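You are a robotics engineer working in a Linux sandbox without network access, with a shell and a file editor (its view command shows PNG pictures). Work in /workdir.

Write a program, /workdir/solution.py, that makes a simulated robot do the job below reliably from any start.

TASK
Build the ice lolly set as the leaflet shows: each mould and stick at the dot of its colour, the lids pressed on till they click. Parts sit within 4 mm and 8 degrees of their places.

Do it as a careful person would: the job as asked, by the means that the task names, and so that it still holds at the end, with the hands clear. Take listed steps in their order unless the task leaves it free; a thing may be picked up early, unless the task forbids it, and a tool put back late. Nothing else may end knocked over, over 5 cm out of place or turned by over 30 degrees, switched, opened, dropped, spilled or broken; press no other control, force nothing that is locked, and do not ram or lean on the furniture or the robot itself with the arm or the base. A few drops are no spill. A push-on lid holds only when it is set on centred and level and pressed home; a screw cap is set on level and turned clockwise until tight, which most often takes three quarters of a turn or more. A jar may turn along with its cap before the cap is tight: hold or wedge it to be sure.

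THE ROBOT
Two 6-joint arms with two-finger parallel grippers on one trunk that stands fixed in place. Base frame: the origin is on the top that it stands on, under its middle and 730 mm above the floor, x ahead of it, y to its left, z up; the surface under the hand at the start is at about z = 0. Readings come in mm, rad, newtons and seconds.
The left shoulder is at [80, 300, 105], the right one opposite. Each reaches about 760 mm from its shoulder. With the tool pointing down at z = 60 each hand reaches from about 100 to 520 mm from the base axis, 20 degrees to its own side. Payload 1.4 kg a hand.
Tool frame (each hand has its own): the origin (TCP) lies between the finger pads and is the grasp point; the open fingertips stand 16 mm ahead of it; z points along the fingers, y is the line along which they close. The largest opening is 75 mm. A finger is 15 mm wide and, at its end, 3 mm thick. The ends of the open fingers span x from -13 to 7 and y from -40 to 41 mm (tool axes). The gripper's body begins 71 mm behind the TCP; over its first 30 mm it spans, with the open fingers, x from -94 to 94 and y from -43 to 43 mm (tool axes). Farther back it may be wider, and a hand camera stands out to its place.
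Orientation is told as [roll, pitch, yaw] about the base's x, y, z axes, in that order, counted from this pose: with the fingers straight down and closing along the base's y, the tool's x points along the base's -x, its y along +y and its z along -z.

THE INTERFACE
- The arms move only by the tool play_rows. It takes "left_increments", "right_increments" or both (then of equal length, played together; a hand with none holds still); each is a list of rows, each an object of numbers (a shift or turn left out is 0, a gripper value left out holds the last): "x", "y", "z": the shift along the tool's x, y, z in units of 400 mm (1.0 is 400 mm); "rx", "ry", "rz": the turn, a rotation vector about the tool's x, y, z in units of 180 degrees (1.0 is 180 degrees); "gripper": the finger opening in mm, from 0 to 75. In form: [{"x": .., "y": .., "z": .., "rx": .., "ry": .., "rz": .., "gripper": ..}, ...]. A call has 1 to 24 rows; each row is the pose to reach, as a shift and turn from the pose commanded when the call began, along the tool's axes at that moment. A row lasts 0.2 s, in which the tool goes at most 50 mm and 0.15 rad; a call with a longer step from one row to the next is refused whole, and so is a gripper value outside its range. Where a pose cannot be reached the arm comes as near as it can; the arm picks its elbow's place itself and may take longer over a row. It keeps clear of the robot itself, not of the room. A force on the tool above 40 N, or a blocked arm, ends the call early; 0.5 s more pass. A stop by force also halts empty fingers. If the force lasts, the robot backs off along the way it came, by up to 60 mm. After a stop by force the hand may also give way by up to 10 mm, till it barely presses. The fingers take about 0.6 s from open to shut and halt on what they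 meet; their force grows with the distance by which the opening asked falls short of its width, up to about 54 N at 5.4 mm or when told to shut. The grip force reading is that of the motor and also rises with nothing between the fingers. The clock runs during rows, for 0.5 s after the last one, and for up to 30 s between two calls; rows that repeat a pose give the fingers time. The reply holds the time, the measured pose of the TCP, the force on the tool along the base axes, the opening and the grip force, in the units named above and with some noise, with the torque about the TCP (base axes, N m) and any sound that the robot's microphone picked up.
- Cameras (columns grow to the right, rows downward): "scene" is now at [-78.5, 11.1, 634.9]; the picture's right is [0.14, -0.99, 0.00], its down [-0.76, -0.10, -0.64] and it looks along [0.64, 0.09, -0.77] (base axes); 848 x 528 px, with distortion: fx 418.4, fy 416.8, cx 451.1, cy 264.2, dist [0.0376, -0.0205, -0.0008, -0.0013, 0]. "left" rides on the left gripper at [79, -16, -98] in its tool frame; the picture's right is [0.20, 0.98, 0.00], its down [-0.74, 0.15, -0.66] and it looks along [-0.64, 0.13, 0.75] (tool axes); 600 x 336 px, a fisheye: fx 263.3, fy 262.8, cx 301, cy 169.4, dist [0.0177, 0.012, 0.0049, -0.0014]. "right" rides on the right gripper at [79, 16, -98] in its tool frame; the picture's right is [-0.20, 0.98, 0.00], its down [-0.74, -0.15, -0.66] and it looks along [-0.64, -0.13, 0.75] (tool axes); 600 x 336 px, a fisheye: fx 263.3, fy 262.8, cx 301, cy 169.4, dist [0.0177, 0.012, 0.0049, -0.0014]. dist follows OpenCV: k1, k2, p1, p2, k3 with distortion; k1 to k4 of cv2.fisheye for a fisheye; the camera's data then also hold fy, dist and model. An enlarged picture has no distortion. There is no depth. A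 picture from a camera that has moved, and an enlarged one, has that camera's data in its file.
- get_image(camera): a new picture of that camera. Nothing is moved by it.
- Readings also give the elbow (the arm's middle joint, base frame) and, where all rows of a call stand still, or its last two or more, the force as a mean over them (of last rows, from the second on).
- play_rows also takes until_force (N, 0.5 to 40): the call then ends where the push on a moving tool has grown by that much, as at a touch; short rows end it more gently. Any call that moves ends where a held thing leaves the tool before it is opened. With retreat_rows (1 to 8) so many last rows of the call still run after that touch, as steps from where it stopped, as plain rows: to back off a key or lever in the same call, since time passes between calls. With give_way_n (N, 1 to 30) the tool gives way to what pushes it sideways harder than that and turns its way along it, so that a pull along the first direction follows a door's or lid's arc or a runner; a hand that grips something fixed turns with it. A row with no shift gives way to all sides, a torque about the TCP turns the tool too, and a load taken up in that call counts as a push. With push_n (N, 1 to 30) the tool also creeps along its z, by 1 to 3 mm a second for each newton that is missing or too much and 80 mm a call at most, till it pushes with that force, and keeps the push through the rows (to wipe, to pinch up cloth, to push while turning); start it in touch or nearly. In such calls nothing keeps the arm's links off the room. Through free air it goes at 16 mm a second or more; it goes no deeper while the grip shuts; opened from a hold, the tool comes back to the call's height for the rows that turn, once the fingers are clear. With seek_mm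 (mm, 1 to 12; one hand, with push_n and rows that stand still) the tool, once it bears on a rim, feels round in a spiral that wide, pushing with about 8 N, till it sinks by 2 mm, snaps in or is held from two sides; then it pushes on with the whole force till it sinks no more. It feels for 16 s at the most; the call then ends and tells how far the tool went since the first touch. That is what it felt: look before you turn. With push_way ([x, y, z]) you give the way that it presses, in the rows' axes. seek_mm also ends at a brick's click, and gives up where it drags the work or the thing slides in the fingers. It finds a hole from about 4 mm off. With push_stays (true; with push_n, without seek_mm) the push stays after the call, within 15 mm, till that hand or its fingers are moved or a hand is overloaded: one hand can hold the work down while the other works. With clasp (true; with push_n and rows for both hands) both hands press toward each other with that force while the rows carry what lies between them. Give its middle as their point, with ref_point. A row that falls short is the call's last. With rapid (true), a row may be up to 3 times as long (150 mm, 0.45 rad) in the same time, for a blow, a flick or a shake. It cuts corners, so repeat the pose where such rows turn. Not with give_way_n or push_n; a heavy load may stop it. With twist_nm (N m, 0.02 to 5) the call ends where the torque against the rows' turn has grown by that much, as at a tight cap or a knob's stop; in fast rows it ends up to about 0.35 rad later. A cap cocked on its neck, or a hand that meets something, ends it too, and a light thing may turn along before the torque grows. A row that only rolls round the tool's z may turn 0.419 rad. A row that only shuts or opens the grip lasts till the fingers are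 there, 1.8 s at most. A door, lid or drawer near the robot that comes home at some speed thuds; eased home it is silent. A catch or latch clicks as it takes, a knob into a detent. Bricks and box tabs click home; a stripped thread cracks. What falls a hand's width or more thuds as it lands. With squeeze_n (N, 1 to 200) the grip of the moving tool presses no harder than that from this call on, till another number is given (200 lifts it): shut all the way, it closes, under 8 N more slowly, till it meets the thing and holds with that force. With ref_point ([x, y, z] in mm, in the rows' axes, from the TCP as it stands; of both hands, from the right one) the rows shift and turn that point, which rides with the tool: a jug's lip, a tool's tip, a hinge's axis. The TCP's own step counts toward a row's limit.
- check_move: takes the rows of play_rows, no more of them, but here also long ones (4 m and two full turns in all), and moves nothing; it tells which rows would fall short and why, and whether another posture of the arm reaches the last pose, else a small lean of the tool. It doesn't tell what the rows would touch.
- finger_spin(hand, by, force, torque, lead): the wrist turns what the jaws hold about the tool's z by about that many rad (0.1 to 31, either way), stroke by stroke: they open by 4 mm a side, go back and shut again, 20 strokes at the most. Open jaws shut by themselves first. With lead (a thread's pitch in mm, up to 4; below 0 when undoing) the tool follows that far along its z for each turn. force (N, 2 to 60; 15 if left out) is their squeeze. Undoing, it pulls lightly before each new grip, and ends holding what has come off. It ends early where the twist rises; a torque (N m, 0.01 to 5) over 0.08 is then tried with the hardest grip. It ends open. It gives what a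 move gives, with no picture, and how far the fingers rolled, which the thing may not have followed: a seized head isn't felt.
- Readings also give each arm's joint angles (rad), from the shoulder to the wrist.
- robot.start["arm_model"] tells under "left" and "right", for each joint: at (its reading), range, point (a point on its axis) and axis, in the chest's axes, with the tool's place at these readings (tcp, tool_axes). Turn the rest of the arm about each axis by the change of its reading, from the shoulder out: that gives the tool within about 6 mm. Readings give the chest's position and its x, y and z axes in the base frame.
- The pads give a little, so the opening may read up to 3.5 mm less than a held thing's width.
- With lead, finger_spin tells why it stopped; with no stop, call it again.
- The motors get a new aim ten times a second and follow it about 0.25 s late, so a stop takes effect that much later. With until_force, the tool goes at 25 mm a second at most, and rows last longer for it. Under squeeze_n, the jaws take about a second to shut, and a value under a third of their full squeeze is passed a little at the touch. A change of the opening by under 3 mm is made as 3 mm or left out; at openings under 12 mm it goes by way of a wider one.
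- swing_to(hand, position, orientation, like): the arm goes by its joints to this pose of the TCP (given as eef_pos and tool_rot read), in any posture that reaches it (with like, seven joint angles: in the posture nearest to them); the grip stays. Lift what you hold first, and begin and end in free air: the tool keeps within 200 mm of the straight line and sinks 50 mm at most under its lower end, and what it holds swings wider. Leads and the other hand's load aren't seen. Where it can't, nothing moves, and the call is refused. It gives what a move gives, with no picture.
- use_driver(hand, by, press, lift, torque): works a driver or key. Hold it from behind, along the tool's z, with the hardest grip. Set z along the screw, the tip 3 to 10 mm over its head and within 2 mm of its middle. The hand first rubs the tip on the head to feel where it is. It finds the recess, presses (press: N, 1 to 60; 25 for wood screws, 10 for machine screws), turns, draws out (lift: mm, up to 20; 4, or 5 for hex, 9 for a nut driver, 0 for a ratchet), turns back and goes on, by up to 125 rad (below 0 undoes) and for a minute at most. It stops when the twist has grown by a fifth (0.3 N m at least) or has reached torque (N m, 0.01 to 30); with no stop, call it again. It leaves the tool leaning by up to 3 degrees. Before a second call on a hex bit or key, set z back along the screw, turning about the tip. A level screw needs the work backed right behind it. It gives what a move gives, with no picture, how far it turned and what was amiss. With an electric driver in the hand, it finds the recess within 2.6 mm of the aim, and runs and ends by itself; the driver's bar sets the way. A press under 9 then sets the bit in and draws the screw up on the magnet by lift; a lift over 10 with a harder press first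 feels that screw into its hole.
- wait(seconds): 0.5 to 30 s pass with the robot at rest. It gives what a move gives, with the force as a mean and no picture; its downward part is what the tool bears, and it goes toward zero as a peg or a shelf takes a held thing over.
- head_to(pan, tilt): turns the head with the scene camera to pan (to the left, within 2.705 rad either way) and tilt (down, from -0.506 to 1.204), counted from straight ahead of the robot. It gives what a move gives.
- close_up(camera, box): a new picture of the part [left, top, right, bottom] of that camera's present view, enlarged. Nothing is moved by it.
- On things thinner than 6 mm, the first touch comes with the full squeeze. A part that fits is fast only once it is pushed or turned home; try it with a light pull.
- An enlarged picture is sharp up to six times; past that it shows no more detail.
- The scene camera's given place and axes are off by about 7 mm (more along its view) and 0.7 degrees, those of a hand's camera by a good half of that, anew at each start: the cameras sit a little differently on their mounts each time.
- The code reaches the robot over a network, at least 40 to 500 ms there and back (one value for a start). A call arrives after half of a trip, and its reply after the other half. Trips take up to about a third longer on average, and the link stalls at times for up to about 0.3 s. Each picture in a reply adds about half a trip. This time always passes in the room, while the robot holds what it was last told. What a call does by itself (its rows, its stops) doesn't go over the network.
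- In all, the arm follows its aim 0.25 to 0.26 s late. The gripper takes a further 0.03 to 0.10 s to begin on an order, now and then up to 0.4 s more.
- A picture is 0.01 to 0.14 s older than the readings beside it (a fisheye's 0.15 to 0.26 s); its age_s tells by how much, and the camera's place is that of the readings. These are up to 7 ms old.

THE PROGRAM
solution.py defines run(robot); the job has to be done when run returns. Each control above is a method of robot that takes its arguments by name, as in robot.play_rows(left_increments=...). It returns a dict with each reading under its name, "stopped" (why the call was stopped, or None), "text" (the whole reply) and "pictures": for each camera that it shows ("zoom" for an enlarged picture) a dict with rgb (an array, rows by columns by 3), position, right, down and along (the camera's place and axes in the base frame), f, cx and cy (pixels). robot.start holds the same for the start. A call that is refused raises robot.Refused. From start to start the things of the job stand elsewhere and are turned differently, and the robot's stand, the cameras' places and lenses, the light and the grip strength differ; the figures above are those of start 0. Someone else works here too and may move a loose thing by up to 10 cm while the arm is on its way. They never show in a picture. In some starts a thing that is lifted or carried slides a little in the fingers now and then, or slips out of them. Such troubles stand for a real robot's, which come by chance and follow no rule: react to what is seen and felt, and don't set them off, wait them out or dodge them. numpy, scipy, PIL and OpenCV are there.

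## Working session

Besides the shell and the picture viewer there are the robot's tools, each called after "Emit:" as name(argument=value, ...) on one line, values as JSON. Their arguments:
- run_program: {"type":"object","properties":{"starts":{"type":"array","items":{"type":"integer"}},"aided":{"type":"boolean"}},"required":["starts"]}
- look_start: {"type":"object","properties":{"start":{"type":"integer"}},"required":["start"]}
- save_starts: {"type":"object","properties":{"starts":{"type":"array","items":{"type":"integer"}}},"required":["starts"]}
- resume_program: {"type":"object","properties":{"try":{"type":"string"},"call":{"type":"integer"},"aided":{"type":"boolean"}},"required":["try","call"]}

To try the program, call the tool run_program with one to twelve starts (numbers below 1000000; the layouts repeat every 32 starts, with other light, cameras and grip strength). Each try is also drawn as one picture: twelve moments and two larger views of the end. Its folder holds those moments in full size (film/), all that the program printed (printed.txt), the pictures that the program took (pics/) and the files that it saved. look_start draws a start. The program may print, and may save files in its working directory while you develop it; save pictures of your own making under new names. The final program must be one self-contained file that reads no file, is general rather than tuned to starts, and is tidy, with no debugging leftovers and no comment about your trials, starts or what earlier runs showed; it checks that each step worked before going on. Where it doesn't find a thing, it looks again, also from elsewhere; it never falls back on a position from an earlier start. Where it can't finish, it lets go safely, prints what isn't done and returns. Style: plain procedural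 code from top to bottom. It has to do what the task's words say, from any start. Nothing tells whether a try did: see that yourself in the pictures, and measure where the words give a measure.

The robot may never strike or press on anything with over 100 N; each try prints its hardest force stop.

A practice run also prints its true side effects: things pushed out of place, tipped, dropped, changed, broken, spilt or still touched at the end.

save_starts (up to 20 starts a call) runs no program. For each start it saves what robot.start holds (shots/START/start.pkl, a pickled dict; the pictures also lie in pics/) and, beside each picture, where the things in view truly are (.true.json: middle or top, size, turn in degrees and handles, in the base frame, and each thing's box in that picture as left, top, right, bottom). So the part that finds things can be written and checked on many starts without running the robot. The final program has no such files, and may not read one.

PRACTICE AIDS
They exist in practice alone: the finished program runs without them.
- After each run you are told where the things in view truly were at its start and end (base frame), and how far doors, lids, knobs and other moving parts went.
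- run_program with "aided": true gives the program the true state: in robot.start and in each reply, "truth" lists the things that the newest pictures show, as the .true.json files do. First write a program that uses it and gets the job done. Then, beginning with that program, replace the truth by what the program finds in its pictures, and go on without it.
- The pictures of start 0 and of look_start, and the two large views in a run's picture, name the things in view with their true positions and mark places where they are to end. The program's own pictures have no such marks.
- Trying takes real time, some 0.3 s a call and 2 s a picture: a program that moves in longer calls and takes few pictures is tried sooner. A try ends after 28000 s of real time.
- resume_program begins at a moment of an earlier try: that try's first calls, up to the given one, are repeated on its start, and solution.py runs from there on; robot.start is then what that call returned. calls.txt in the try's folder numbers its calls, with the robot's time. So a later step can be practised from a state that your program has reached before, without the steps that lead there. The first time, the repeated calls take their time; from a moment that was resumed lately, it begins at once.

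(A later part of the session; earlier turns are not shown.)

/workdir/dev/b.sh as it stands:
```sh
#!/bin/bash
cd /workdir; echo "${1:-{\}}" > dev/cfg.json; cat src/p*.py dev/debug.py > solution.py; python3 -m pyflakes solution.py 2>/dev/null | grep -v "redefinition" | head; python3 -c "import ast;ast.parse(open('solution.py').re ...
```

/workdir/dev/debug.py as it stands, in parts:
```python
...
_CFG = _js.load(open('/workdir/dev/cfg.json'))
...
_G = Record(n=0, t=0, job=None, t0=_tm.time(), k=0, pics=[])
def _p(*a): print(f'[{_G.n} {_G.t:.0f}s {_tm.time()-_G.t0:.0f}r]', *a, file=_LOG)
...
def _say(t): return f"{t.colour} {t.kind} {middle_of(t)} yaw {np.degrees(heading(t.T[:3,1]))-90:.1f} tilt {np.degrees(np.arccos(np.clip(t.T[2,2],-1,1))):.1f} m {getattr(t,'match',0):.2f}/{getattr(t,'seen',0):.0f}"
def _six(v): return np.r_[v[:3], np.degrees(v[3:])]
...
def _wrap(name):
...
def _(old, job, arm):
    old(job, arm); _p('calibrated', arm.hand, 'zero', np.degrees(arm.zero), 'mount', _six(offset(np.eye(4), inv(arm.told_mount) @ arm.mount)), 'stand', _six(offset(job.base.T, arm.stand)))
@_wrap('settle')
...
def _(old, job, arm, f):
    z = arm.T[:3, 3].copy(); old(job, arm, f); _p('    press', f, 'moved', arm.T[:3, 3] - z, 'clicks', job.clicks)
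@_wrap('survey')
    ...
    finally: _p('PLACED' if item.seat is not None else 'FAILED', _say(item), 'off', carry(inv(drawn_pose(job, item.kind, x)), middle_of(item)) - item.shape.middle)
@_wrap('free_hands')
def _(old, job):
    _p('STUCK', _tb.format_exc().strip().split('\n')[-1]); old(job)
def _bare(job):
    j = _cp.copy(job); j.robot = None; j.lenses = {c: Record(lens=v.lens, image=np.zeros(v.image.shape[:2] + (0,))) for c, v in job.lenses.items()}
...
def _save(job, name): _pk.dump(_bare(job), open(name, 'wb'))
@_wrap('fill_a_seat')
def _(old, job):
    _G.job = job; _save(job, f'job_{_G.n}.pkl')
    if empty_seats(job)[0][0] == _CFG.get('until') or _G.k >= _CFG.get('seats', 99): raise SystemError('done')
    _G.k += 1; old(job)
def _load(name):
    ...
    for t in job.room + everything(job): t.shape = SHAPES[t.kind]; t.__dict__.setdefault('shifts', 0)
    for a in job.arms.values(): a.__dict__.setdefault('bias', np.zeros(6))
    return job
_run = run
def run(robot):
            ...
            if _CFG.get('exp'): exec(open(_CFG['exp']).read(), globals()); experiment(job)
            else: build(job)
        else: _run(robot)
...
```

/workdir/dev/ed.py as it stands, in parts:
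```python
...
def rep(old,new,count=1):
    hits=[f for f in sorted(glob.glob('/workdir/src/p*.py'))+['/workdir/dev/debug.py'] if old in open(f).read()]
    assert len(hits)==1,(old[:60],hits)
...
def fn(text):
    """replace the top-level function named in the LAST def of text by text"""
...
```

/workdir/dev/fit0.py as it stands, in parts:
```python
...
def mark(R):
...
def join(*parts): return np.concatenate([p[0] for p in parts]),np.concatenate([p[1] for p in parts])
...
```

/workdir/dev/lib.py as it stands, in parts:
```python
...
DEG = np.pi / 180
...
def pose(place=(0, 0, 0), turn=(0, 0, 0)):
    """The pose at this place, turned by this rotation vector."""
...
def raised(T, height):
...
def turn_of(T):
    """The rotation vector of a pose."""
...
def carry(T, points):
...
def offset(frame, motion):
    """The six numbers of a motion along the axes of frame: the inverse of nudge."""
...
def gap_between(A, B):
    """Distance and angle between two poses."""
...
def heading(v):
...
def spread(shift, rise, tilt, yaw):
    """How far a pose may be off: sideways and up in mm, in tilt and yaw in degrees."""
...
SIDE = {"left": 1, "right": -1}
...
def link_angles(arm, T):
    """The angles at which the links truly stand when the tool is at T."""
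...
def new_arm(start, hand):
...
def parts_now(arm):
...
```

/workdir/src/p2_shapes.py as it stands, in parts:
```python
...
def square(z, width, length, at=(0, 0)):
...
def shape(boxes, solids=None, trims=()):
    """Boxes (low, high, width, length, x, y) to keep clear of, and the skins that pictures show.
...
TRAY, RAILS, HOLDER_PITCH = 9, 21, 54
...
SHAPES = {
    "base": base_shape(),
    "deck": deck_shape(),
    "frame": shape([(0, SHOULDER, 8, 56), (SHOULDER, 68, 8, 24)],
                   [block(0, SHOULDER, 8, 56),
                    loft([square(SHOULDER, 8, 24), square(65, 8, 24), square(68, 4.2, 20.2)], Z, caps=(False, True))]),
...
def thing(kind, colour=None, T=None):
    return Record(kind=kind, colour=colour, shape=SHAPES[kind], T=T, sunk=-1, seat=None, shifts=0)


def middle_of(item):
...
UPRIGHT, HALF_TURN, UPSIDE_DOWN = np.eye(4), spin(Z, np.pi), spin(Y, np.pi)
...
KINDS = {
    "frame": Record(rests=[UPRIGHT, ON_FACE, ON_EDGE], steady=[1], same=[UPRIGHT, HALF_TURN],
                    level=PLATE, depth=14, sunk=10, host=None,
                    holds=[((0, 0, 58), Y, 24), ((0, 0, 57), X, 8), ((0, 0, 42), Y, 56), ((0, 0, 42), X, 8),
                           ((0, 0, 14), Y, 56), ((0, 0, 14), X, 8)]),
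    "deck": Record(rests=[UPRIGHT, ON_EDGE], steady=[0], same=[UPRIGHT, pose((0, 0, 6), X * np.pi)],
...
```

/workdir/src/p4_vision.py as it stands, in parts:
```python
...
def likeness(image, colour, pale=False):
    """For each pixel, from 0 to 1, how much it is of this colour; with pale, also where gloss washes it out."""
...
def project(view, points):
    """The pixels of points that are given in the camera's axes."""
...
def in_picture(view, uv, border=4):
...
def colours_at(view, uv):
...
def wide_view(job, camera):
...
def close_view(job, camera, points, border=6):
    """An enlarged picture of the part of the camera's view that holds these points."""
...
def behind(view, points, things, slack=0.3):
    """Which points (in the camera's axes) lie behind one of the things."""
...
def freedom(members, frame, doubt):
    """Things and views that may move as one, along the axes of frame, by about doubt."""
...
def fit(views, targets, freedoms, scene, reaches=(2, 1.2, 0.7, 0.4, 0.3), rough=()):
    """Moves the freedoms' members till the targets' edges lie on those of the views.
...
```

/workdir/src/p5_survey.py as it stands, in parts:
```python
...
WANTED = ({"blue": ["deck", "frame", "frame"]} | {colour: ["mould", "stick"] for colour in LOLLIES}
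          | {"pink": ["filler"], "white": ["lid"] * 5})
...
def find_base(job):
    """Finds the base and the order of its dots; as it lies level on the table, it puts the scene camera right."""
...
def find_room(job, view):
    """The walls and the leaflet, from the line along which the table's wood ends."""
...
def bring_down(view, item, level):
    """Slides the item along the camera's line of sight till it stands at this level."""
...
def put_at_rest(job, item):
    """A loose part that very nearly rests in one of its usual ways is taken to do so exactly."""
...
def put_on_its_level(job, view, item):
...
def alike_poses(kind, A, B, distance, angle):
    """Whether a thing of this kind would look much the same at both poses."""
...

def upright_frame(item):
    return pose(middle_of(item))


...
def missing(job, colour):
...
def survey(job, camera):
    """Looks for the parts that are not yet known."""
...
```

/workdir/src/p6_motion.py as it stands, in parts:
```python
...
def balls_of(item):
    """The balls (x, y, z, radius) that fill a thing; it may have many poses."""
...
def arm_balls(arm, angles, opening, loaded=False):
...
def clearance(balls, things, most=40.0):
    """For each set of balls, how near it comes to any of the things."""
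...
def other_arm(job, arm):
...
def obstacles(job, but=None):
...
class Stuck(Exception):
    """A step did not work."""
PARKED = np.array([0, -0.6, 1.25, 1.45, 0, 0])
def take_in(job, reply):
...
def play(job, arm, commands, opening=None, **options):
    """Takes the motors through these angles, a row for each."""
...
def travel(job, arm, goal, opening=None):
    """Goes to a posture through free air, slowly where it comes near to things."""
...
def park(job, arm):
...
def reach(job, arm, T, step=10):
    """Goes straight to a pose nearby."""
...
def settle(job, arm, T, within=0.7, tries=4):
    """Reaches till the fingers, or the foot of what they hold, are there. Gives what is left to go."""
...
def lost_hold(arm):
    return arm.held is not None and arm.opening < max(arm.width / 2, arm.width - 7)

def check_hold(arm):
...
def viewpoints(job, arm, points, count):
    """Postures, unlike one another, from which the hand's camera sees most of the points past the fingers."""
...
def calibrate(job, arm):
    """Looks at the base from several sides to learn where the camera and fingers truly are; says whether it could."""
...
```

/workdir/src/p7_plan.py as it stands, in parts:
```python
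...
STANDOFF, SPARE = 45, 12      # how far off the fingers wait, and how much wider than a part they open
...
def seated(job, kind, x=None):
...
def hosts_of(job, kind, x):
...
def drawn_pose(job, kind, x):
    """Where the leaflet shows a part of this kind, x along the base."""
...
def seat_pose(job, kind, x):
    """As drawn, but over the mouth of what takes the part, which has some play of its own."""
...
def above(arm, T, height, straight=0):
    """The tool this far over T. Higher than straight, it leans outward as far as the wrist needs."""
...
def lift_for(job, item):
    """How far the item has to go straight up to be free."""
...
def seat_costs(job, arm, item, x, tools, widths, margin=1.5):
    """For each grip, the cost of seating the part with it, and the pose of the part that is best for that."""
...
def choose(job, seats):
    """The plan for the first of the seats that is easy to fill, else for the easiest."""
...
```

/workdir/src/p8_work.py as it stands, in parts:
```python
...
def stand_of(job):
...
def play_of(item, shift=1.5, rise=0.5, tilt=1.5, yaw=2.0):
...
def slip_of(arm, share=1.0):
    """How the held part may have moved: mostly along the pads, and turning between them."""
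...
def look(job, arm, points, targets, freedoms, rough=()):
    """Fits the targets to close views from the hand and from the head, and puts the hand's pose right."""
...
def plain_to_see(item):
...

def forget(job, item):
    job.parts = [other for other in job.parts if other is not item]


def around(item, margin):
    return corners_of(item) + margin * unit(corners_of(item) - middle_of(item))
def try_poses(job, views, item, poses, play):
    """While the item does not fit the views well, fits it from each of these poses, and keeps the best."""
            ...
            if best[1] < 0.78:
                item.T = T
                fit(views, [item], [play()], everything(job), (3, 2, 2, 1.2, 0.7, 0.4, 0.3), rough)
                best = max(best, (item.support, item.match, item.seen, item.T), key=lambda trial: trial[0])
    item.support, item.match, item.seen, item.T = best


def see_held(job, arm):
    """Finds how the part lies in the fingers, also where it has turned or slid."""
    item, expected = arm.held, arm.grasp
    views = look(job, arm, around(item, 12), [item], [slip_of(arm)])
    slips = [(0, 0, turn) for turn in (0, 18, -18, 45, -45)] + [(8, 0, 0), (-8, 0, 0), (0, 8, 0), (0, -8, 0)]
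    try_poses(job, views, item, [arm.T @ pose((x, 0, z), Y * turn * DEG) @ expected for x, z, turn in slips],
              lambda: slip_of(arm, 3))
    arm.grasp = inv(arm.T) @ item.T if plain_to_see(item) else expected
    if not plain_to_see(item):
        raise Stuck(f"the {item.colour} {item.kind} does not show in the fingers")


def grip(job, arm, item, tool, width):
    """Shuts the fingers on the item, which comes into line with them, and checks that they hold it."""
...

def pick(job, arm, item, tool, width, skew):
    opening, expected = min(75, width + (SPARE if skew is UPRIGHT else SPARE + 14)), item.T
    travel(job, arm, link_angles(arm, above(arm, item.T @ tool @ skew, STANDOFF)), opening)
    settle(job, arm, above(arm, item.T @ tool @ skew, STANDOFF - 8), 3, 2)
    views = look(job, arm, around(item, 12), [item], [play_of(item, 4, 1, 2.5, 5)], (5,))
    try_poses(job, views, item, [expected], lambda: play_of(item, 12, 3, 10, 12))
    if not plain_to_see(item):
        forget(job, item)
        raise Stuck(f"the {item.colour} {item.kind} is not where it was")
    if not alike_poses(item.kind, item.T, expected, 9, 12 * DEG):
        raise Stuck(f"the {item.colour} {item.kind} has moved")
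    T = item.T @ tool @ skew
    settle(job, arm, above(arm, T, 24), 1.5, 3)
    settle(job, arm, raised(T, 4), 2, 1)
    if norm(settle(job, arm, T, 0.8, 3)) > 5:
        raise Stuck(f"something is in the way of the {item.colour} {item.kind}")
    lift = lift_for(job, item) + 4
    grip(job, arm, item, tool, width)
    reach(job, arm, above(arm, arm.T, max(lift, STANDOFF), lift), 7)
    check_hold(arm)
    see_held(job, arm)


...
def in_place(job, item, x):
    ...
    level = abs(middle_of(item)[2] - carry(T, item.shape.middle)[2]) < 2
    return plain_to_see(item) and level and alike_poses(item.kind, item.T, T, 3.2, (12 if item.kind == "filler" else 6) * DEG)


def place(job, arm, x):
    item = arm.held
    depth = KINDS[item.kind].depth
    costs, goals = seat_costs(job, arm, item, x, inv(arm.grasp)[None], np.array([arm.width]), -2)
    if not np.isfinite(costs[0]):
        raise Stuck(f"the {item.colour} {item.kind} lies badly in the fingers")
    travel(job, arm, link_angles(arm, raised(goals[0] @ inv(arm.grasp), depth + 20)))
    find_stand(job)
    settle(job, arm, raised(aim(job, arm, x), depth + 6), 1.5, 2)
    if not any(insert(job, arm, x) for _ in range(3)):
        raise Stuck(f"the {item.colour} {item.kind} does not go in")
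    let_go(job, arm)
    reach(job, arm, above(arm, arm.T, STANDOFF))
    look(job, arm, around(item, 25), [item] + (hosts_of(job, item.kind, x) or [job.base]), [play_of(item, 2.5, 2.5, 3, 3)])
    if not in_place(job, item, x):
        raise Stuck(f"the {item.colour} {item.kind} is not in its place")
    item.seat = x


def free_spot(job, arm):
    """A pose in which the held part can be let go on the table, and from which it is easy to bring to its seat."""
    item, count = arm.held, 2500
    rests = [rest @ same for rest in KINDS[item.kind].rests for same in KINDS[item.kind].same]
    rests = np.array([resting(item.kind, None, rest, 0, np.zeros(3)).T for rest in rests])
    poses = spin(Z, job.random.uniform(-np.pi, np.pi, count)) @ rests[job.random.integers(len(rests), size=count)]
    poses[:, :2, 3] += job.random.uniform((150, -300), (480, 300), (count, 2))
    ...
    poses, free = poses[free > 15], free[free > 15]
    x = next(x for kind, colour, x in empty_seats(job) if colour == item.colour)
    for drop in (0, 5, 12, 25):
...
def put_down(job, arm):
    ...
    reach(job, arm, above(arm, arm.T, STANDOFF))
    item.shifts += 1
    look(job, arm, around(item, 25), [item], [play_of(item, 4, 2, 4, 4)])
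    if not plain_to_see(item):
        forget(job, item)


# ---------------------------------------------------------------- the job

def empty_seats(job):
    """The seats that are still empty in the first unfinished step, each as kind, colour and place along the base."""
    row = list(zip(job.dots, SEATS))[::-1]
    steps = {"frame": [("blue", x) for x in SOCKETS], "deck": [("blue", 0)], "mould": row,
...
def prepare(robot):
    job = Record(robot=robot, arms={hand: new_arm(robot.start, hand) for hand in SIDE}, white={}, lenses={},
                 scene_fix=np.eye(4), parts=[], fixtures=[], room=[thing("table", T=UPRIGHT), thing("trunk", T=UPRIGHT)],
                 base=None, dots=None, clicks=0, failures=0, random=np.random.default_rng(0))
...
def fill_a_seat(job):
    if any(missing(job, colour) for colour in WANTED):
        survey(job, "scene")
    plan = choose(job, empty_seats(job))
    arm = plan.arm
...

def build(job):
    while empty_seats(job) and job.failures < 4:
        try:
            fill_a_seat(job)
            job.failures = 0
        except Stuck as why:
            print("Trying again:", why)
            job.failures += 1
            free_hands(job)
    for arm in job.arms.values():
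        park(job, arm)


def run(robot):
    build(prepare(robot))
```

```bash
cd /workdir/dev; cat > ch2.py <<'E'
from ed import *
rep('arm.opening < max(arm.width / 2, arm.width - 7)','arm.opening < min(3, arm.width - 3)')
fn('''
def find_stick_tray(job):
    """This tray lies where two or more sticks in its holders show it to be."""
    sticks = [item for item in loose_parts(job) if item.kind == "stick" and item.T[2, 2] > 0.95]
    feet, trials = np.array([middle_of(stick) for stick in sticks]), []
    for a, b in np.ndindex(len(feet), len(feet)):
        for k in range(-2, 3) if feet[b, 0] - feet[a, 0] > 40 else ():
            T = pose((*feet[a, :2], TRAY), Z * heading(feet[b] - feet[a])) @ pose(X * HOLDER_PITCH * k)
            holders = carry(T, np.outer(np.arange(-2, 3) * HOLDER_PITCH, X))
            misfit = np.minimum(norm((holders[:, None] - feet)[..., :2], axis=2).min(0), 10).sum()
            trials.append((misfit + sum(norm(tray.T - T) / 30 for tray in job.fixtures if tray.kind == "stick tray"), T))
    if trials:
        tray = thing("stick tray", T=min(trials, key=lambda trial: trial[0])[1])
        job.fixtures = [item for item in job.fixtures if item.kind != "stick tray"] + [tray]
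        for stick in sticks:
            stick.T = pose(middle_of(stick) * (1, 1, 0) + Z * TRAY, turn_of(tray.T))


def find_trays(job, view):
    """Puts the trays where the things on them show them to be, and these things on their level."""
    for item in job.parts:
        if item.kind == "stick" and item.T[2, 2] > 0.95:
            bring_down(view, item, TRAY)
        if item.kind == "deck":
            bring_down(view, item, RAILS)
            job.fixtures.append(thing("deck tray", T=pose((*middle_of(item)[:2], RAILS), Z * heading(item.T[:3, 0]))))
    find_stick_tray(job)
    for item in job.parts:
        put_on_its_level(job, view, item)
''')
fn('''
def loose_parts(job):
    return [item for item in job.parts if item.seat is None]


def forget(job, item):
    job.parts = [other for other in job.parts if other is not item]


def everything(job):
    return job.fixtures + [job.base] + job.parts
''')
fn('''
def forget_the_gone(job):
    """Forgets each loose part whose colour no longer shows where it lay."""
    view = wide_view(job, "scene")
    for item in loose_parts(job):
        points = carry(inv(view.T), balls_of(item)[:, :3])
        others = [other for other in everything(job) + view.robot if other is not item]
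        uv = project(view, points)
        uv = uv[in_picture(view, uv) & ~behind(view, points, others)]
        if len(uv) > len(points) / 2 and likeness(colours_at(view, uv[None]), item.colour, pale=True).mean() < 0.3:
            forget(job, item)


def on_table(job, place):
    """Whether the place is within the arms' reach and this side of the walls and the leaflet."""
    solid = [item for item in job.room + job.fixtures if item.kind in ("wall", "leaflet")]
    return norm(np.abs(place[:2]) - (60, 300)) < 750 and clearance(np.r_[place, 0][None], solid) > -25
''')
s=open('/workdir/src/p8_work.py').read()
s=s.replace('''def forget(job, item):
    job.parts = [other for other in job.parts if other is not item]


''','')
open('/workdir/src/p8_work.py','w').write(s)
fn('''
def see_held(job, arm):
    """Finds how the part lies in the fingers, also where it has turned or slid; says whether it could."""
    item, expected = arm.held, arm.grasp
    views = look(job, arm, around(item, 12), [item], [slip_of(arm)])
    slips = [(0, 0, turn) for turn in (0, 18, -18, 45, -45)] + [(8, 0, 0), (-8, 0, 0), (0, 8, 0), (0, -8, 0)]
    try_poses(job, views, item, [arm.T @ pose((x, 0, z), Y * turn * DEG) @ expected for x, z, turn in slips],
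              lambda: slip_of(arm, 3))
    arm.grasp = inv(arm.T) @ item.T if plain_to_see(item) else expected
    item.T = arm.T @ arm.grasp
    return plain_to_see(item)
''')
fn('''
def pick(job, arm, item, tool, width, skew):
    opening, expected = min(75, width + (SPARE if skew is UPRIGHT else SPARE + 14)), item.T
    travel(job, arm, link_angles(arm, above(arm, item.T @ tool @ skew, STANDOFF)), opening)
    settle(job, arm, above(arm, item.T @ tool @ skew, STANDOFF - 8), 3, 2)
    views = look(job, arm, around(item, 12), [item], [play_of(item, 4, 0.5, 2, 4)], (5,))
    try_poses(job, views, item, [expected], lambda: play_of(item, 12, 3, 10, 12))
    if not plain_to_see(item):
        forget(job, item)
        raise Stuck(f"the {item.colour} {item.kind} is not where it was")
    if not alike_poses(item.kind, item.T, expected, 9, 12 * DEG):
        raise Stuck(f"the {item.colour} {item.kind} has moved")
    T, foot, lift = item.T @ tool @ skew, item.T[:3, 3], lift_for(job, item) + 4
    settle(job, arm, above(arm, T, 24), 1.5, 3)
    if norm(settle(job, arm, T, 1.1, 4)) > 5:
        raise Stuck(f"something is in the way of the {item.colour} {item.kind}")
    grip(job, arm, item, tool, width)
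    T = pose(np.clip(foot - (arm.T @ arm.grasp)[:3, 3], -2, 2)) @ arm.T
    reach(job, arm, above(arm, T, max(lift, STANDOFF), lift), 7)
    check_hold(arm)
    see_held(job, arm)
''')
fn('''
def aim(job, arm, x, afresh=False):
    """Looks at the held part and its seat together. Gives the tool's pose for the part to be home.

    From close by the part hides its seat, which is then taken to be much where it was seen before.
    """
    item, hosts = arm.held, hosts_of(job, arm.held.kind, x)
    for host in hosts if afresh else ():
        host.T = nearest_pose(host, seat_pose(job, host.kind, host.seat))
    marks = hosts + [deck for deck in seated(job, "deck") if KINDS[item.kind].host != "deck"]
    sway = np.array([1.3, 0.7, 0.2, 0.7 * DEG, 1 * DEG, 0.8 * DEG]) * (1 if afresh else 0.35)
    freedoms = [slip_of(arm, 0.5), freedom(stand_of(job), job.base.T, spread(1, 0.02, 0.01, 0.3))]
    freedoms += [freedom([mark], mark.T @ pose(mark.shape.middle), sway) for mark in marks]
    mouth = carry(drawn_pose(job, item.kind, x), square(KINDS[item.kind].depth - 12, 70, 70))
    look(job, arm, np.vstack([around(item, 6), mouth]), [item, job.base] + marks, freedoms)
    if afresh and any(host.match < 0.35 and host.seen > host.shape.radius for host in hosts):
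        raise Stuck(f"the seat of the {item.colour} {item.kind} is not as it was")
    if not plain_to_see(item) and not see_held(job, arm):
        raise Stuck(f"the {item.colour} {item.kind} does not show in the fingers")
    return nearest_pose(item, seat_pose(job, item.kind, x)) @ inv(arm.grasp)
''')
rep('''def upright_frame(item):''','''def nearest_pose(item, T):
    """Of the poses in which the item looks as at T, the one that is least turned from its own."""
    return min(T @ KINDS[item.kind].same, key=lambda pose: gap_between(pose, item.T)[1])


def upright_frame(item):''')
rep('key=lambda pose: gap_between(pose, item.T)[1])','key=lambda other: gap_between(other, item.T)[1])')
fn('''
def press_home(job, arm, home):
    """Presses the lid harder and harder till it clicks, unless it stands on the mould's rim."""
    clicks = job.clicks
    for force in (8, 22, 31, 40):
        press(job, arm, force)
        if job.clicks > clicks:
            return True
        if (arm.T @ arm.grasp - home @ arm.grasp)[2, 3] > 4:
            break
    return False


def insert(job, arm, x):
    """Lines the part up over its seat and lowers it in. Says whether it went home; if not, it is lifted again."""
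    depth, clicks = KINDS[arm.held.kind].depth, job.clicks
    home = aim(job, arm, x, afresh=True)
    settle(job, arm, raised(home, depth + 14), 1.5, 2)
    for _ in range(3):
        settle(job, arm, raised(home, depth + 4), 1, 3)
        before, home = home, aim(job, arm, x)
        if norm((home @ arm.grasp - before @ arm.grasp)[:3, 3] * (1, 1, 0.5)) < 1.8:
            break
    settle(job, arm, raised(home, depth + 1), 0.55, 7)
    if arm.held.kind == "lid":
        reach(job, arm, raised(home, -1), 3)
        done = job.clicks > clicks or press_home(job, arm, home)
    else:
        heights = sorted({max(depth - 12, 0), 8 * (depth > 30), 0}, reverse=True)
        done = all(settle(job, arm, raised(home, height - 1.5), 1.2, 3)[2] > -5 for height in heights)
    if not done:
        reach(job, arm, raised(home, depth + 20), 7)
    return done
''')
fn('''
def place(job, arm, x):
    item = arm.held
    for _ in range(3):
        costs, goals = seat_costs(job, arm, item, x, inv(arm.grasp)[None], np.array([arm.width]), -2)
        if not np.isfinite(costs[0]):
            raise Stuck(f"the {item.colour} {item.kind} lies badly in the fingers")
        travel(job, arm, link_angles(arm, raised(goals[0] @ inv(arm.grasp), KINDS[item.kind].depth + 20)))
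        if not find_stand(job):
            break
    if not any(insert(job, arm, x) for _ in range(5)):
        raise Stuck(f"the {item.colour} {item.kind} does not go in")
    let_go(job, arm)
    item.seat = x
    reach(job, arm, above(arm, arm.T, STANDOFF))
    item.T = nearest_pose(item, seat_pose(job, item.kind, x))
    marks = [item] + (hosts_of(job, item.kind, x) or [job.base])
    views = look(job, arm, around(item, 25), marks, [play_of(item, 2, 2, 3, 3)])
    if item.kind != "lid" and not in_place(job, item, x):
        item.seat = None
        try_poses(job, views, item, [raised(item.T, height) for height in (0, 8)], lambda: play_of(item, 8, 8, 10, 10))
        if not plain_to_see(item):
            forget(job, item)
        raise Stuck(f"the {item.colour} {item.kind} is not in its place")
''')
rep('''    rests = [rest @ same for rest in KINDS[item.kind].rests for same in KINDS[item.kind].same]''',
'''    kind = KINDS[item.kind]
    rests = [kind.rests[k] @ same for k in kind.steady for same in kind.same]''')
rep('''    x = next(x for kind, colour, x in empty_seats(job) if colour == item.colour)''','''    x = next(x for _, colour, x in empty_seats(job) if colour == item.colour)''')
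rep('''    look(job, arm, around(item, 25), [item], [play_of(item, 4, 2, 4, 4)])
    if not plain_to_see(item):
        forget(job, item)''','''    item.T = T
    put_at_rest(job, item)
    look(job, arm, around(item, 25), [item], [play_of(item, 4, 0.5, 2, 4)])
    if not plain_to_see(item):
        forget(job, item)''')
rep('''    item.shifts += 1
    item.T = T''','''    item.T, item.shifts = T, item.shifts + 1''')
fn('''
def back_off(job, arm):
    """Where the hand is close to something, takes it up or back, whichever leaves it more room."""
    things = obstacles(job, arm.held) + parts_now(other_arm(job, arm))
    poses = [arm.T, above(arm, arm.T, 35), arm.T @ pose(-Z * 35)]
    gaps = clearance(arm_balls(arm, link_angles(arm, np.array(poses)), arm.opening, arm.held is not None), things)
    if gaps[0] < 8:
        reach(job, arm, poses[1] if gaps[1] > min(gaps[2], 4) else poses[2])


def free_hands(job):
    """After a step that failed: puts down what the hands hold and parks the arms."""
    take_in(job, job.robot.wait(seconds=1))
    for arm in sorted(job.arms.values(), key=lambda arm: arm.held is not None):
        if lost_hold(arm):
            forget(job, arm.held)
            arm.held = None
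        back_off(job, arm)
        if arm.held is not None:
            put_down(job, arm)
        park(job, arm)
''')
fn('''
def turn_head(job, pan, tilt):
    take_in(job, job.robot.head_to(pan=pan, tilt=tilt))


def prepare(job):
    """Finds the base, the room and the parts, and calibrates both arms."""
    turn_head(job, *AHEAD)
    for arm in job.arms.values():
        play(job, arm, [PARKED])
    for pan, tilt in [AHEAD] + ASIDE:
        turn_head(job, pan, tilt)
        if find_base(job):
            break
    else:
        raise Stuck("the base is not to be seen")
    turn_head(job, *AHEAD)
    view = wide_view(job, "scene")
    find_room(job, view)
    look_round(job)
    find_trays(job, view)
    for arm in job.arms.values():
        if not any(calibrate(job, arm) > find_stand(job) for _ in range(3)):
            raise Stuck(f"the {arm.hand} camera does not make out the base")
''')
rep('''def turn_head(job, pan, tilt):''','''def all_found(job):
    return not any(missing(job, colour) for colour in WANTED)


def look_round(job):
    """Looks for the parts that are not known with the head, ahead first and then to the sides."""
    survey(job, "scene")
    if not all_found(job):
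        for pan, tilt in ASIDE:
            if not all_found(job):
                turn_head(job, pan, tilt)
                survey(job, "scene")
        turn_head(job, *AHEAD)
        wide_view(job, "scene")


def look_from_above(job, colour, kind):
    """Looks for a part with the hands' cameras, over the stand and over each patch of the table."""
    for spot in [middle_of(job.base)[:2]] + [(x, side * y) for y in (170, 420) for x in (240, 460) for side in (1, -1)]:
        arm = job.arms["left" if spot[1] > 0 else "right"]
        for angles in viewpoints(job, arm, square(20, 200, 200, spot), 2):
            if kind in missing(job, colour):
                travel(job, arm, angles)
                take_in(job, job.robot.wait(seconds=0.5))
                survey(job, arm.hand)
        park(job, arm)


def find_in_seats(job):
    """A part that is missing may have dropped into its seat. A lid there has yet to be pressed on."""
    for kind, colour, x in empty_seats(job):
        if kind in missing(job, colour):
            item = thing(kind, colour, seat_pose(job, kind, x))
            view = close_view(job, "scene", around(item, 25))
            fit([view], [item], [play_of(item, 2, 2, 3, 3)], everything(job), (3, 2, 1.2, 0.7, 0.4, 0.3))
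            if plain_to_see(item):
                job.parts.append(item)


def take_stock(job):
    """Makes sure that the loose parts lie where they are thought to, and looks for those that don't."""
    forget_the_gone(job)
    if not all_found(job):
        for arm in job.arms.values():
            park(job, arm)
        find_stand(job)
        find_in_seats(job)
        known = len(job.parts)
        look_round(job) if job.failures else survey(job, "scene")
        if any(item.kind == "stick" for item in job.parts[known:]):
            find_stick_tray(job)
    for kind, colour, x in empty_seats(job):
        if job.failures > 1 and kind in missing(job, colour):
            look_from_above(job, colour, kind)
        for item in loose_parts(job):
            if (item.kind, item.colour) == (kind, colour) and kind != "lid" and in_place(job, item, x):
                item.seat = x


def turn_head(job, pan, tilt):''')
rep('''        look_round(job) if job.failures else survey(job, "scene")
''','''        look_round(job, ASIDE if job.failures else [])
''')
rep('''def look_round(job):
    """Looks for the parts that are not known with the head, ahead first and then to the sides."""
    survey(job, "scene")
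    if not all_found(job):
        for pan, tilt in ASIDE:''','''def look_round(job, ways):
    """Looks for the parts that are not known with the head, ahead first and then these other ways."""
    survey(job, "scene")
    if ways and not all_found(job):
        for pan, tilt in ways:''')
rep('''    look_round(job)
''','''    look_round(job, ASIDE)
''')
rep('''# ---------------------------------------------------------------- the job
''','''# ---------------------------------------------------------------- the job

AHEAD, ASIDE = (0, 0.9), [(0.7, 0.95), (-0.7, 0.95), (0, 1.2)]      # the head's pan and tilt

''')
rep('''    if any(missing(job, colour) for colour in WANTED):
        survey(job, "scene")
    plan = choose(job, empty_seats(job))''','''    plan = choose(job, empty_seats(job))''')
fn('''
def build(job):
    for _ in range(70):
        try:
            if job.failures:
                free_hands(job)
            take_stock(job)
            if not empty_seats(job):
                return
            fill_a_seat(job)
            job.failures = 0
        except Stuck as why:
            job.failures += 1
            if job.failures > 7:
                raise
            print("Trying again:", why)
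''')
fn('''
def run(robot):
    job = Record(robot=robot, arms={hand: new_arm(robot.start, hand) for hand in SIDE}, white={}, lenses={},
                 scene_mount=np.eye(4), room=[thing("table", T=UPRIGHT), thing("trunk", T=UPRIGHT)], fixtures=[],
                 parts=[], base=None, dots=None, clicks=0, failures=0, random=np.random.default_rng(0))
    try:
        prepare(job)
        build(job)
    except Stuck as why:
        print("Giving up:", why)
    finish(job)
''')
rep('''def run(robot):
    job = Record(''','''def finish(job):
    """Takes the hands clear, and tells what is not done."""
    if job.base is not None:
        for _ in range(3):
            try:
                free_hands(job)
                break
            except Stuck as why:
                print("The hands are not yet clear:", why)
    left = [f"{item.colour} {item.kind}" for item in loose_parts(job)]
    left += [f"{colour} {kind} (not found)" for colour in WANTED for kind in missing(job, colour)]
    print("Not in place: " + ", ".join(left) if left else "The set is built.")


def run(robot):
    job = Record(''')
rep('''    return plain_to_see(item) and level and alike_poses''','''    return plain_to_see(item) and level and alike_poses''')
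rep('''    return Record(kind=kind, colour=colour, shape=SHAPES[kind], T=T, sunk=-1, seat=None, shifts=0)''',
'''    return Record(kind=kind, colour=colour, shape=SHAPES[kind], T=T, sunk=-1, seat=None, shifts=0, match=0, seen=0, support=0)''')
rep("""    for a in job.arms.values(): a.__dict__.setdefault('bias', np.zeros(6))""","""    for a in job.arms.values(): a.__dict__.setdefault('bias', np.zeros(6))
    if hasattr(job, 'scene_fix'): job.scene_mount = inv(inv(job.scene_fix) @ job.scene_T) @ job.scene_T""")
rep("""            else: build(job)""","""            else: build(job); finish(job)""")
rep("""    old(job, arm); _p('calibrated', arm.hand, 'zero', np.degrees(arm.zero), 'mount', _six(offset(np.eye(4), inv(arm.told_mount) @ arm.mount)), 'stand', _six(offset(job.base.T, arm.stand)))""",
"""    r = old(job, arm); _p('calibrated', arm.hand, 'zero', np.degrees(arm.zero), 'mount', _six(offset(np.eye(4), inv(arm.told_mount) @ arm.mount)), 'stand', _six(offset(job.base.T, arm.stand))); return r""")
rep("""@_wrap('free_hands')
def _(old, job):
    _p('STUCK', _tb.format_exc().strip().split('\\n')[-1]); old(job)""","""_print = print
def print(*a): _p('PRINT', *a); _print(*a)
@_wrap('forget')
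def _(old, job, item):
    _p('FORGET', _tb.extract_stack()[-3].name, _say(item)); old(job, item)""")
rep("""    z = arm.T[:3, 3].copy(); old(job, arm, f); _p('    press', f, 'moved', arm.T[:3, 3] - z, 'clicks', job.clicks)""","""    z = arm.T[:3, 3].copy(); old(job, arm, f); _p('    press', f, 'moved', arm.T[:3, 3] - z, 'high', round(arm.held.T[2, 3] - 81, 1), 'clicks', job.clicks)""")
rep("""@_wrap('fill_a_seat')
def _(old, job):
    _G.job = job; _save(job, f'job_{_G.n}.pkl')
    if empty_seats(job)[0][0] == _CFG.get('until') or _G.k >= _CFG.get('seats', 99): raise SystemError('done')
    _G.k += 1; old(job)""","""@_wrap('take_stock')
def _(old, job):
    _G.job = job; _save(job, f'job_{_G.n}.pkl')
    if (empty_seats(job) or [[0]])[0][0] == _CFG.get('until') or _G.k >= _CFG.get('seats', 99): raise SystemError('done')
    _G.k += 1; old(job)""")
E
python3 ch2.py; sed -i 's/scene_fix=np.eye(4)/scene_mount=np.eye(4)/' emu.py; ./b.sh '{"keep":1,"reach":1,"resume":"/workdir/runs/024_start0/job_824.pkl"}'; sed -n '/^def hand_over/,/^def find_stand/p' ../src/p8_work.py
```

```text
{"keep":1,"reach":1,"resume":"/workdir/runs/024_start0/job_824.pkl"}
def hand_over(job, giver, T, tool, width):
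    """The other hand takes the part, held up at the pose T, with this grip."""
    item, taker = giver.held, other_arm(job, giver)
    travel(job, giver, link_angles(giver, T @ inv(giver.grasp)))
    see_held(job, giver)
    travel(job, taker, link_angles(taker, item.T @ tool @ pose(-Z * STANDOFF)), width + SPARE)
    look(job, taker, around(item, 12), [item], [play_of(item, 2, 2, 2, 2)], (4,))
    giver.grasp = inv(giver.T) @ item.T
    check_hold(giver)
    if not plain_to_see(item):
        raise Stuck(f"the {taker.hand} camera does not make out the {item.colour} {item.kind}")
    settle(job, taker, item.T @ tool @ pose(-Z * 22), 1.5, 3)
    if norm(settle(job, taker, item.T @ tool, 0.8, 3)) > 4:
        raise Stuck("the hands are in each other's way")
    grip(job, taker, item, tool, width)
    let_go(job, giver)
    reach(job, giver, giver.T @ pose(-Z * STANDOFF))
    check_hold(taker)
    park(job, giver)
    see_held(job, taker)


def find_stand(job):
```

```bash
cd /workdir/dev; cat > ch3.py <<'E'
from ed import *
rep('''        if not any(calibrate(job, arm) > find_stand(job) for _ in range(3)):
''','''        for _ in range(3):
            seen, moved = calibrate(job, arm), find_stand(job)
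            if seen and not moved:
                break
        else:
''')
E
python3 ch3.py; ./b.sh '{"keep":1,"reach":1}'; df -h /workdir | tail -1; du -sh /workdir/runs
```

```text
{"keep":1,"reach":1}
/dev/vda        252G  3.0G   79G   4% /
1.4G	/workdir/runs
```

Emit:
run_program(starts=[1])

```text
start 1: the program crashed; ended at 22 s after 24 calls; force stops 0; side effects: none; picture: runs/028_start1/film.png
truly, at the start (base frame, mm): lolly stand base middle [331.0, 42.0, 13.0], turned -79.0 degrees; end frame middle [370.0, -266.0, 43.0], turned 0.0 degrees; end frame middle [435.0, -266.0, 43.0], turned 0.0 degrees; mould deck middle [340.0, -170.0, 24.0], turned 0.0 degrees; lolly mould middle [360.0, 466.0, 38.0], turned -90.0 degrees; lolly stick middle [393.0, 344.0, 58.0], turned 0.0 degrees; lolly mould middle [527.0, 409.0, 38.0], turned -147.0 degrees; lolly stick middle [287.0, 344.0, 58.0], turned 0.0 degrees; lolly mould middle [280.0, 500.0, 38.0], turned -67.0 degrees; lolly stick middle [449.0, 344.0, 58.0], turned 0.0 degrees; lolly mould middle [394.0, 418.0, 47.0], turned 0.0 degrees; lolly stick middle [341.0, 344.0, 58.0], turned 0.0 degrees; lolly mould middle [233.0, 489.0, 11.0], turned -89.0 degrees; lolly stick middle [233.0, 344.0, 58.0], turned 0.0 degrees; lolly filler middle [281.0, -351.0, 32.0], turned 62.0 degrees; drip lid middle [282.0, 291.0, 17.0], turned -12.0 degrees
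truly, at the end (base frame, mm): lolly stand base middle [331.0, 42.0, 13.0], turned -79.0 degrees; end frame middle [370.0, -266.0, 43.0], turned 0.0 degrees; end frame middle [435.0, -266.0, 43.0], turned 0.0 degrees; mould deck middle [340.0, -170.0, 24.0], turned 0.0 degrees; lolly mould middle [360.0, 466.0, 38.0], turned -90.0 degrees; lolly stick middle [393.0, 344.0, 58.0], turned 0.0 degrees; lolly mould middle [527.0, 409.0, 38.0], turned -147.0 degrees; lolly stick middle [287.0, 344.0, 58.0], turned 0.0 degrees; lolly mould middle [280.0, 500.0, 38.0], turned -67.0 degrees; lolly stick middle [449.0, 344.0, 58.0], turned 0.0 degrees; lolly mould middle [394.0, 418.0, 47.0], turned 0.0 degrees; lolly stick middle [341.0, 344.0, 58.0], turned 0.0 degrees; lolly mould middle [233.0, 489.0, 11.0], turned -89.0 degrees; lolly stick middle [233.0, 344.0, 58.0], turned 0.0 degrees; lolly filler middle [281.0, -351.0, 32.0], turned 62.0 degrees; drip lid middle [282.0, 291.0, 17.0], turned -12.0 degrees
Traceback (most recent call last):
  File "solution.py", line 2025, in run
    else: _run(robot)
          ~~~~^^^^^^^
  File "solution.py", line 1898, in run
    prepare(job)
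    ~~~~~~~^^^^^
  File "solution.py", line 1837, in prepare
    look_round(job, ASIDE)
    ~~~~~~~~~~^^^^^^^^^^^^
  File "solution.py", line 1766, in look_round
    survey(job, "scene")
    ~~~~~~^^^^^^^^^^^^^^
  File "solution.py", line 1941, in <lambda>
    old = globals()[name]; globals()[name] = lambda *a, **k: new(old, *a, **k)
                                                             ~~~^^^^^^^^^^^^^^
  File "solution.py", line 1985, in _
    _p('survey', a, 'missing', [(c, missing(job, c)) for c in WANTED if missing(job, c)])
    ~~^^^^^^^^^^^^^^^^^^^^^^^^^^^^^^^^^^^^^^^^^^^^^^^^^^^^^^^^^^^^^^^^^^^^^^^^^^^^^^^^^^^
  File "solution.py", line 1913, in _p
    def _p(*a): print(f'[{_G.n} {_G.t:.0f}s {_tm.time()-_G.t0:.0f}r]', *a, file=_LOG)
                ~~~~~^^^^^^^^^^^^^^^^^^^^^^^^^^^^^^^^^^^^^^^^^^^^^^^^^^^^^^^^^^^^^^^^
TypeError: print() got an unexpected keyword argument 'file'

During handling of the above exception, another exception occurred:

Traceback (most recent call last):
  File "solution.py", line 2027, in run
    except Exception: print(_tb.format_exc()[-700:])
                      ~~~~~^^^^^^^^^^^^^^^^^^^^^^^^^
  File "solution.py", line 1998, in print
    def print(*a): _p('PRINT', *a); _print(*a)
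                   ~~^^^^^^^^^^^^^
  File "solution.py", line 1913, in _p
    def _p(*a): print(f'[{_G.n} {_G.t:.0f}s {_tm.time()-_G.t0:.0f}r]', *a, file=_LOG)
                ~~~~~^^^^^^^^^^^^^^^^^^^^^^^^^^^^^^^^^^^^^^^^^^^^^^^^^^^^^^^^^^^^^^^^
TypeError: print() got an unexpected keyword argument 'file'

During handling of the above exception, another exception occurred:

Traceback (most recent call last):
  File "solution.py", line 2029, in run
    _p('END', _tb.format_exc()[-1500:])
    ~~^^^^^^^^^^^^^^^^^^^^^^^^^^^^^^^^^
  File "solution.py", line 1913, in _p
    def _p(*a): print(f'[{_G.n} {_G.t:.0f}s {_tm.time()-_G.t0:.0f}r]', *a, file=_LOG)
                ~~~~~^^^^^^^^^^^^^^^^^^^^^^^^^^^^^^^^^^^^^^^^^^^^^^^^^^^^^^^^^^^^^^^^
TypeError: print() got an unexpected keyword argument 'file'
```

```bash
cd /workdir/dev; sed -i "s/^def _p(\*a): print(/_print = print\ndef _p(*a): _print(/" debug.py; python3 - <<'E'
s=open('/workdir/dev/debug.py').read()
i=s.rindex("_print = print\n"); s=s[:i]+s[i+len("_print = print\n"):]
open('/workdir/dev/debug.py','w').write(s)
E
grep -n "_print" debug.py; ./b.sh '{"keep":1,"reach":1}'; python3 -c "import pyflakes"
```

```text
5:np.set_printoptions(precision=1, suppress=True, linewidth=200)
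9:_print = print
10:def _p(*a): _print(f'[{_G.n} {_G.t:.0f}s {_tm.time()-_G.t0:.0f}r]', *a, file=_LOG)
94:def print(*a): _p('PRINT', *a); _print(*a)
{"keep":1,"reach":1}
Traceback (most recent call last):
  File "<string>", line 1, in <module>
    import pyflakes
ModuleNotFoundError: No module named 'pyflakes'
```

Emit:
run_program(starts=[1])

```text
start 1: the program ran to its end; ended at 236 s after 207 calls; force stops 0; side effects: lm frame0 is still touched; picture: runs/029_start1/film.png
truly, at the start (base frame, mm): lolly stand base middle [331.0, 42.0, 13.0], turned -79.0 degrees; end frame middle [370.0, -266.0, 43.0], turned 0.0 degrees; end frame middle [435.0, -266.0, 43.0], turned 0.0 degrees; mould deck middle [340.0, -170.0, 24.0], turned 0.0 degrees; lolly mould middle [360.0, 466.0, 38.0], turned -90.0 degrees; lolly stick middle [393.0, 344.0, 58.0], turned 0.0 degrees; lolly mould middle [527.0, 409.0, 38.0], turned -147.0 degrees; lolly stick middle [287.0, 344.0, 58.0], turned 0.0 degrees; lolly mould middle [280.0, 500.0, 38.0], turned -67.0 degrees; lolly stick middle [449.0, 344.0, 58.0], turned 0.0 degrees; lolly mould middle [394.0, 418.0, 47.0], turned 0.0 degrees; lolly stick middle [341.0, 344.0, 58.0], turned 0.0 degrees; lolly mould middle [233.0, 489.0, 11.0], turned -89.0 degrees; lolly stick middle [233.0, 344.0, 58.0], turned 0.0 degrees; lolly filler middle [281.0, -351.0, 32.0], turned 62.0 degrees; drip lid middle [282.0, 291.0, 17.0], turned -12.0 degrees
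truly, at the end (base frame, mm): lolly stand base middle [331.0, 42.0, 13.0], turned -79.0 degrees; end frame middle [305.0, 171.0, 77.0], turned 99.0 degrees; end frame middle [435.0, -266.0, 43.0], turned 0.0 degrees; mould deck middle [340.0, -170.0, 24.0], turned 0.0 degrees; lolly mould middle [360.0, 466.0, 38.0], turned -90.0 degrees; lolly stick middle [393.0, 344.0, 58.0], turned 0.0 degrees; lolly mould middle [527.0, 409.0, 38.0], turned -147.0 degrees; lolly stick middle [287.0, 344.0, 58.0], turned 0.0 degrees; lolly mould middle [280.0, 500.0, 38.0], turned -67.0 degrees; lolly stick middle [449.0, 344.0, 58.0], turned 0.0 degrees; lolly mould middle [394.0, 418.0, 47.0], turned 0.0 degrees; lolly stick middle [341.0, 344.0, 58.0], turned 0.0 degrees; lolly mould middle [233.0, 489.0, 11.0], turned -89.0 degrees; lolly stick middle [233.0, 344.0, 58.0], turned 0.0 degrees; lolly filler middle [281.0, -351.0, 32.0], turned 62.0 degrees; drip lid middle [282.0, 291.0, 17.0], turned -12.0 degrees
Trying again: the blue frame does not go in
Trying again: there is no room to put the blue frame down
Trying again: there is no room to put the blue frame down
Trying again: there is no room to put the blue frame down
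Trying again: there is no room to put the blue frame down
Trying again: there is no room to put the blue frame down
Trying again: there is no room to put the blue frame down
Giving up: there is no room to put the blue frame down
The hands are not yet clear: there is no room to put the blue frame down
The hands are not yet clear: there is no room to put the blue frame down
The hands are not yet clear: there is no room to put the blue frame down
Not in place: blue deck, blue frame, blue frame, purple mould, purple stick, yellow mould, yellow stick, red mould, red stick, orange mould, orange stick, green mould, green stick, pink filler, white lid, white lid, white lid, white lid, white lid
seated 0 calls 207 real 178
```

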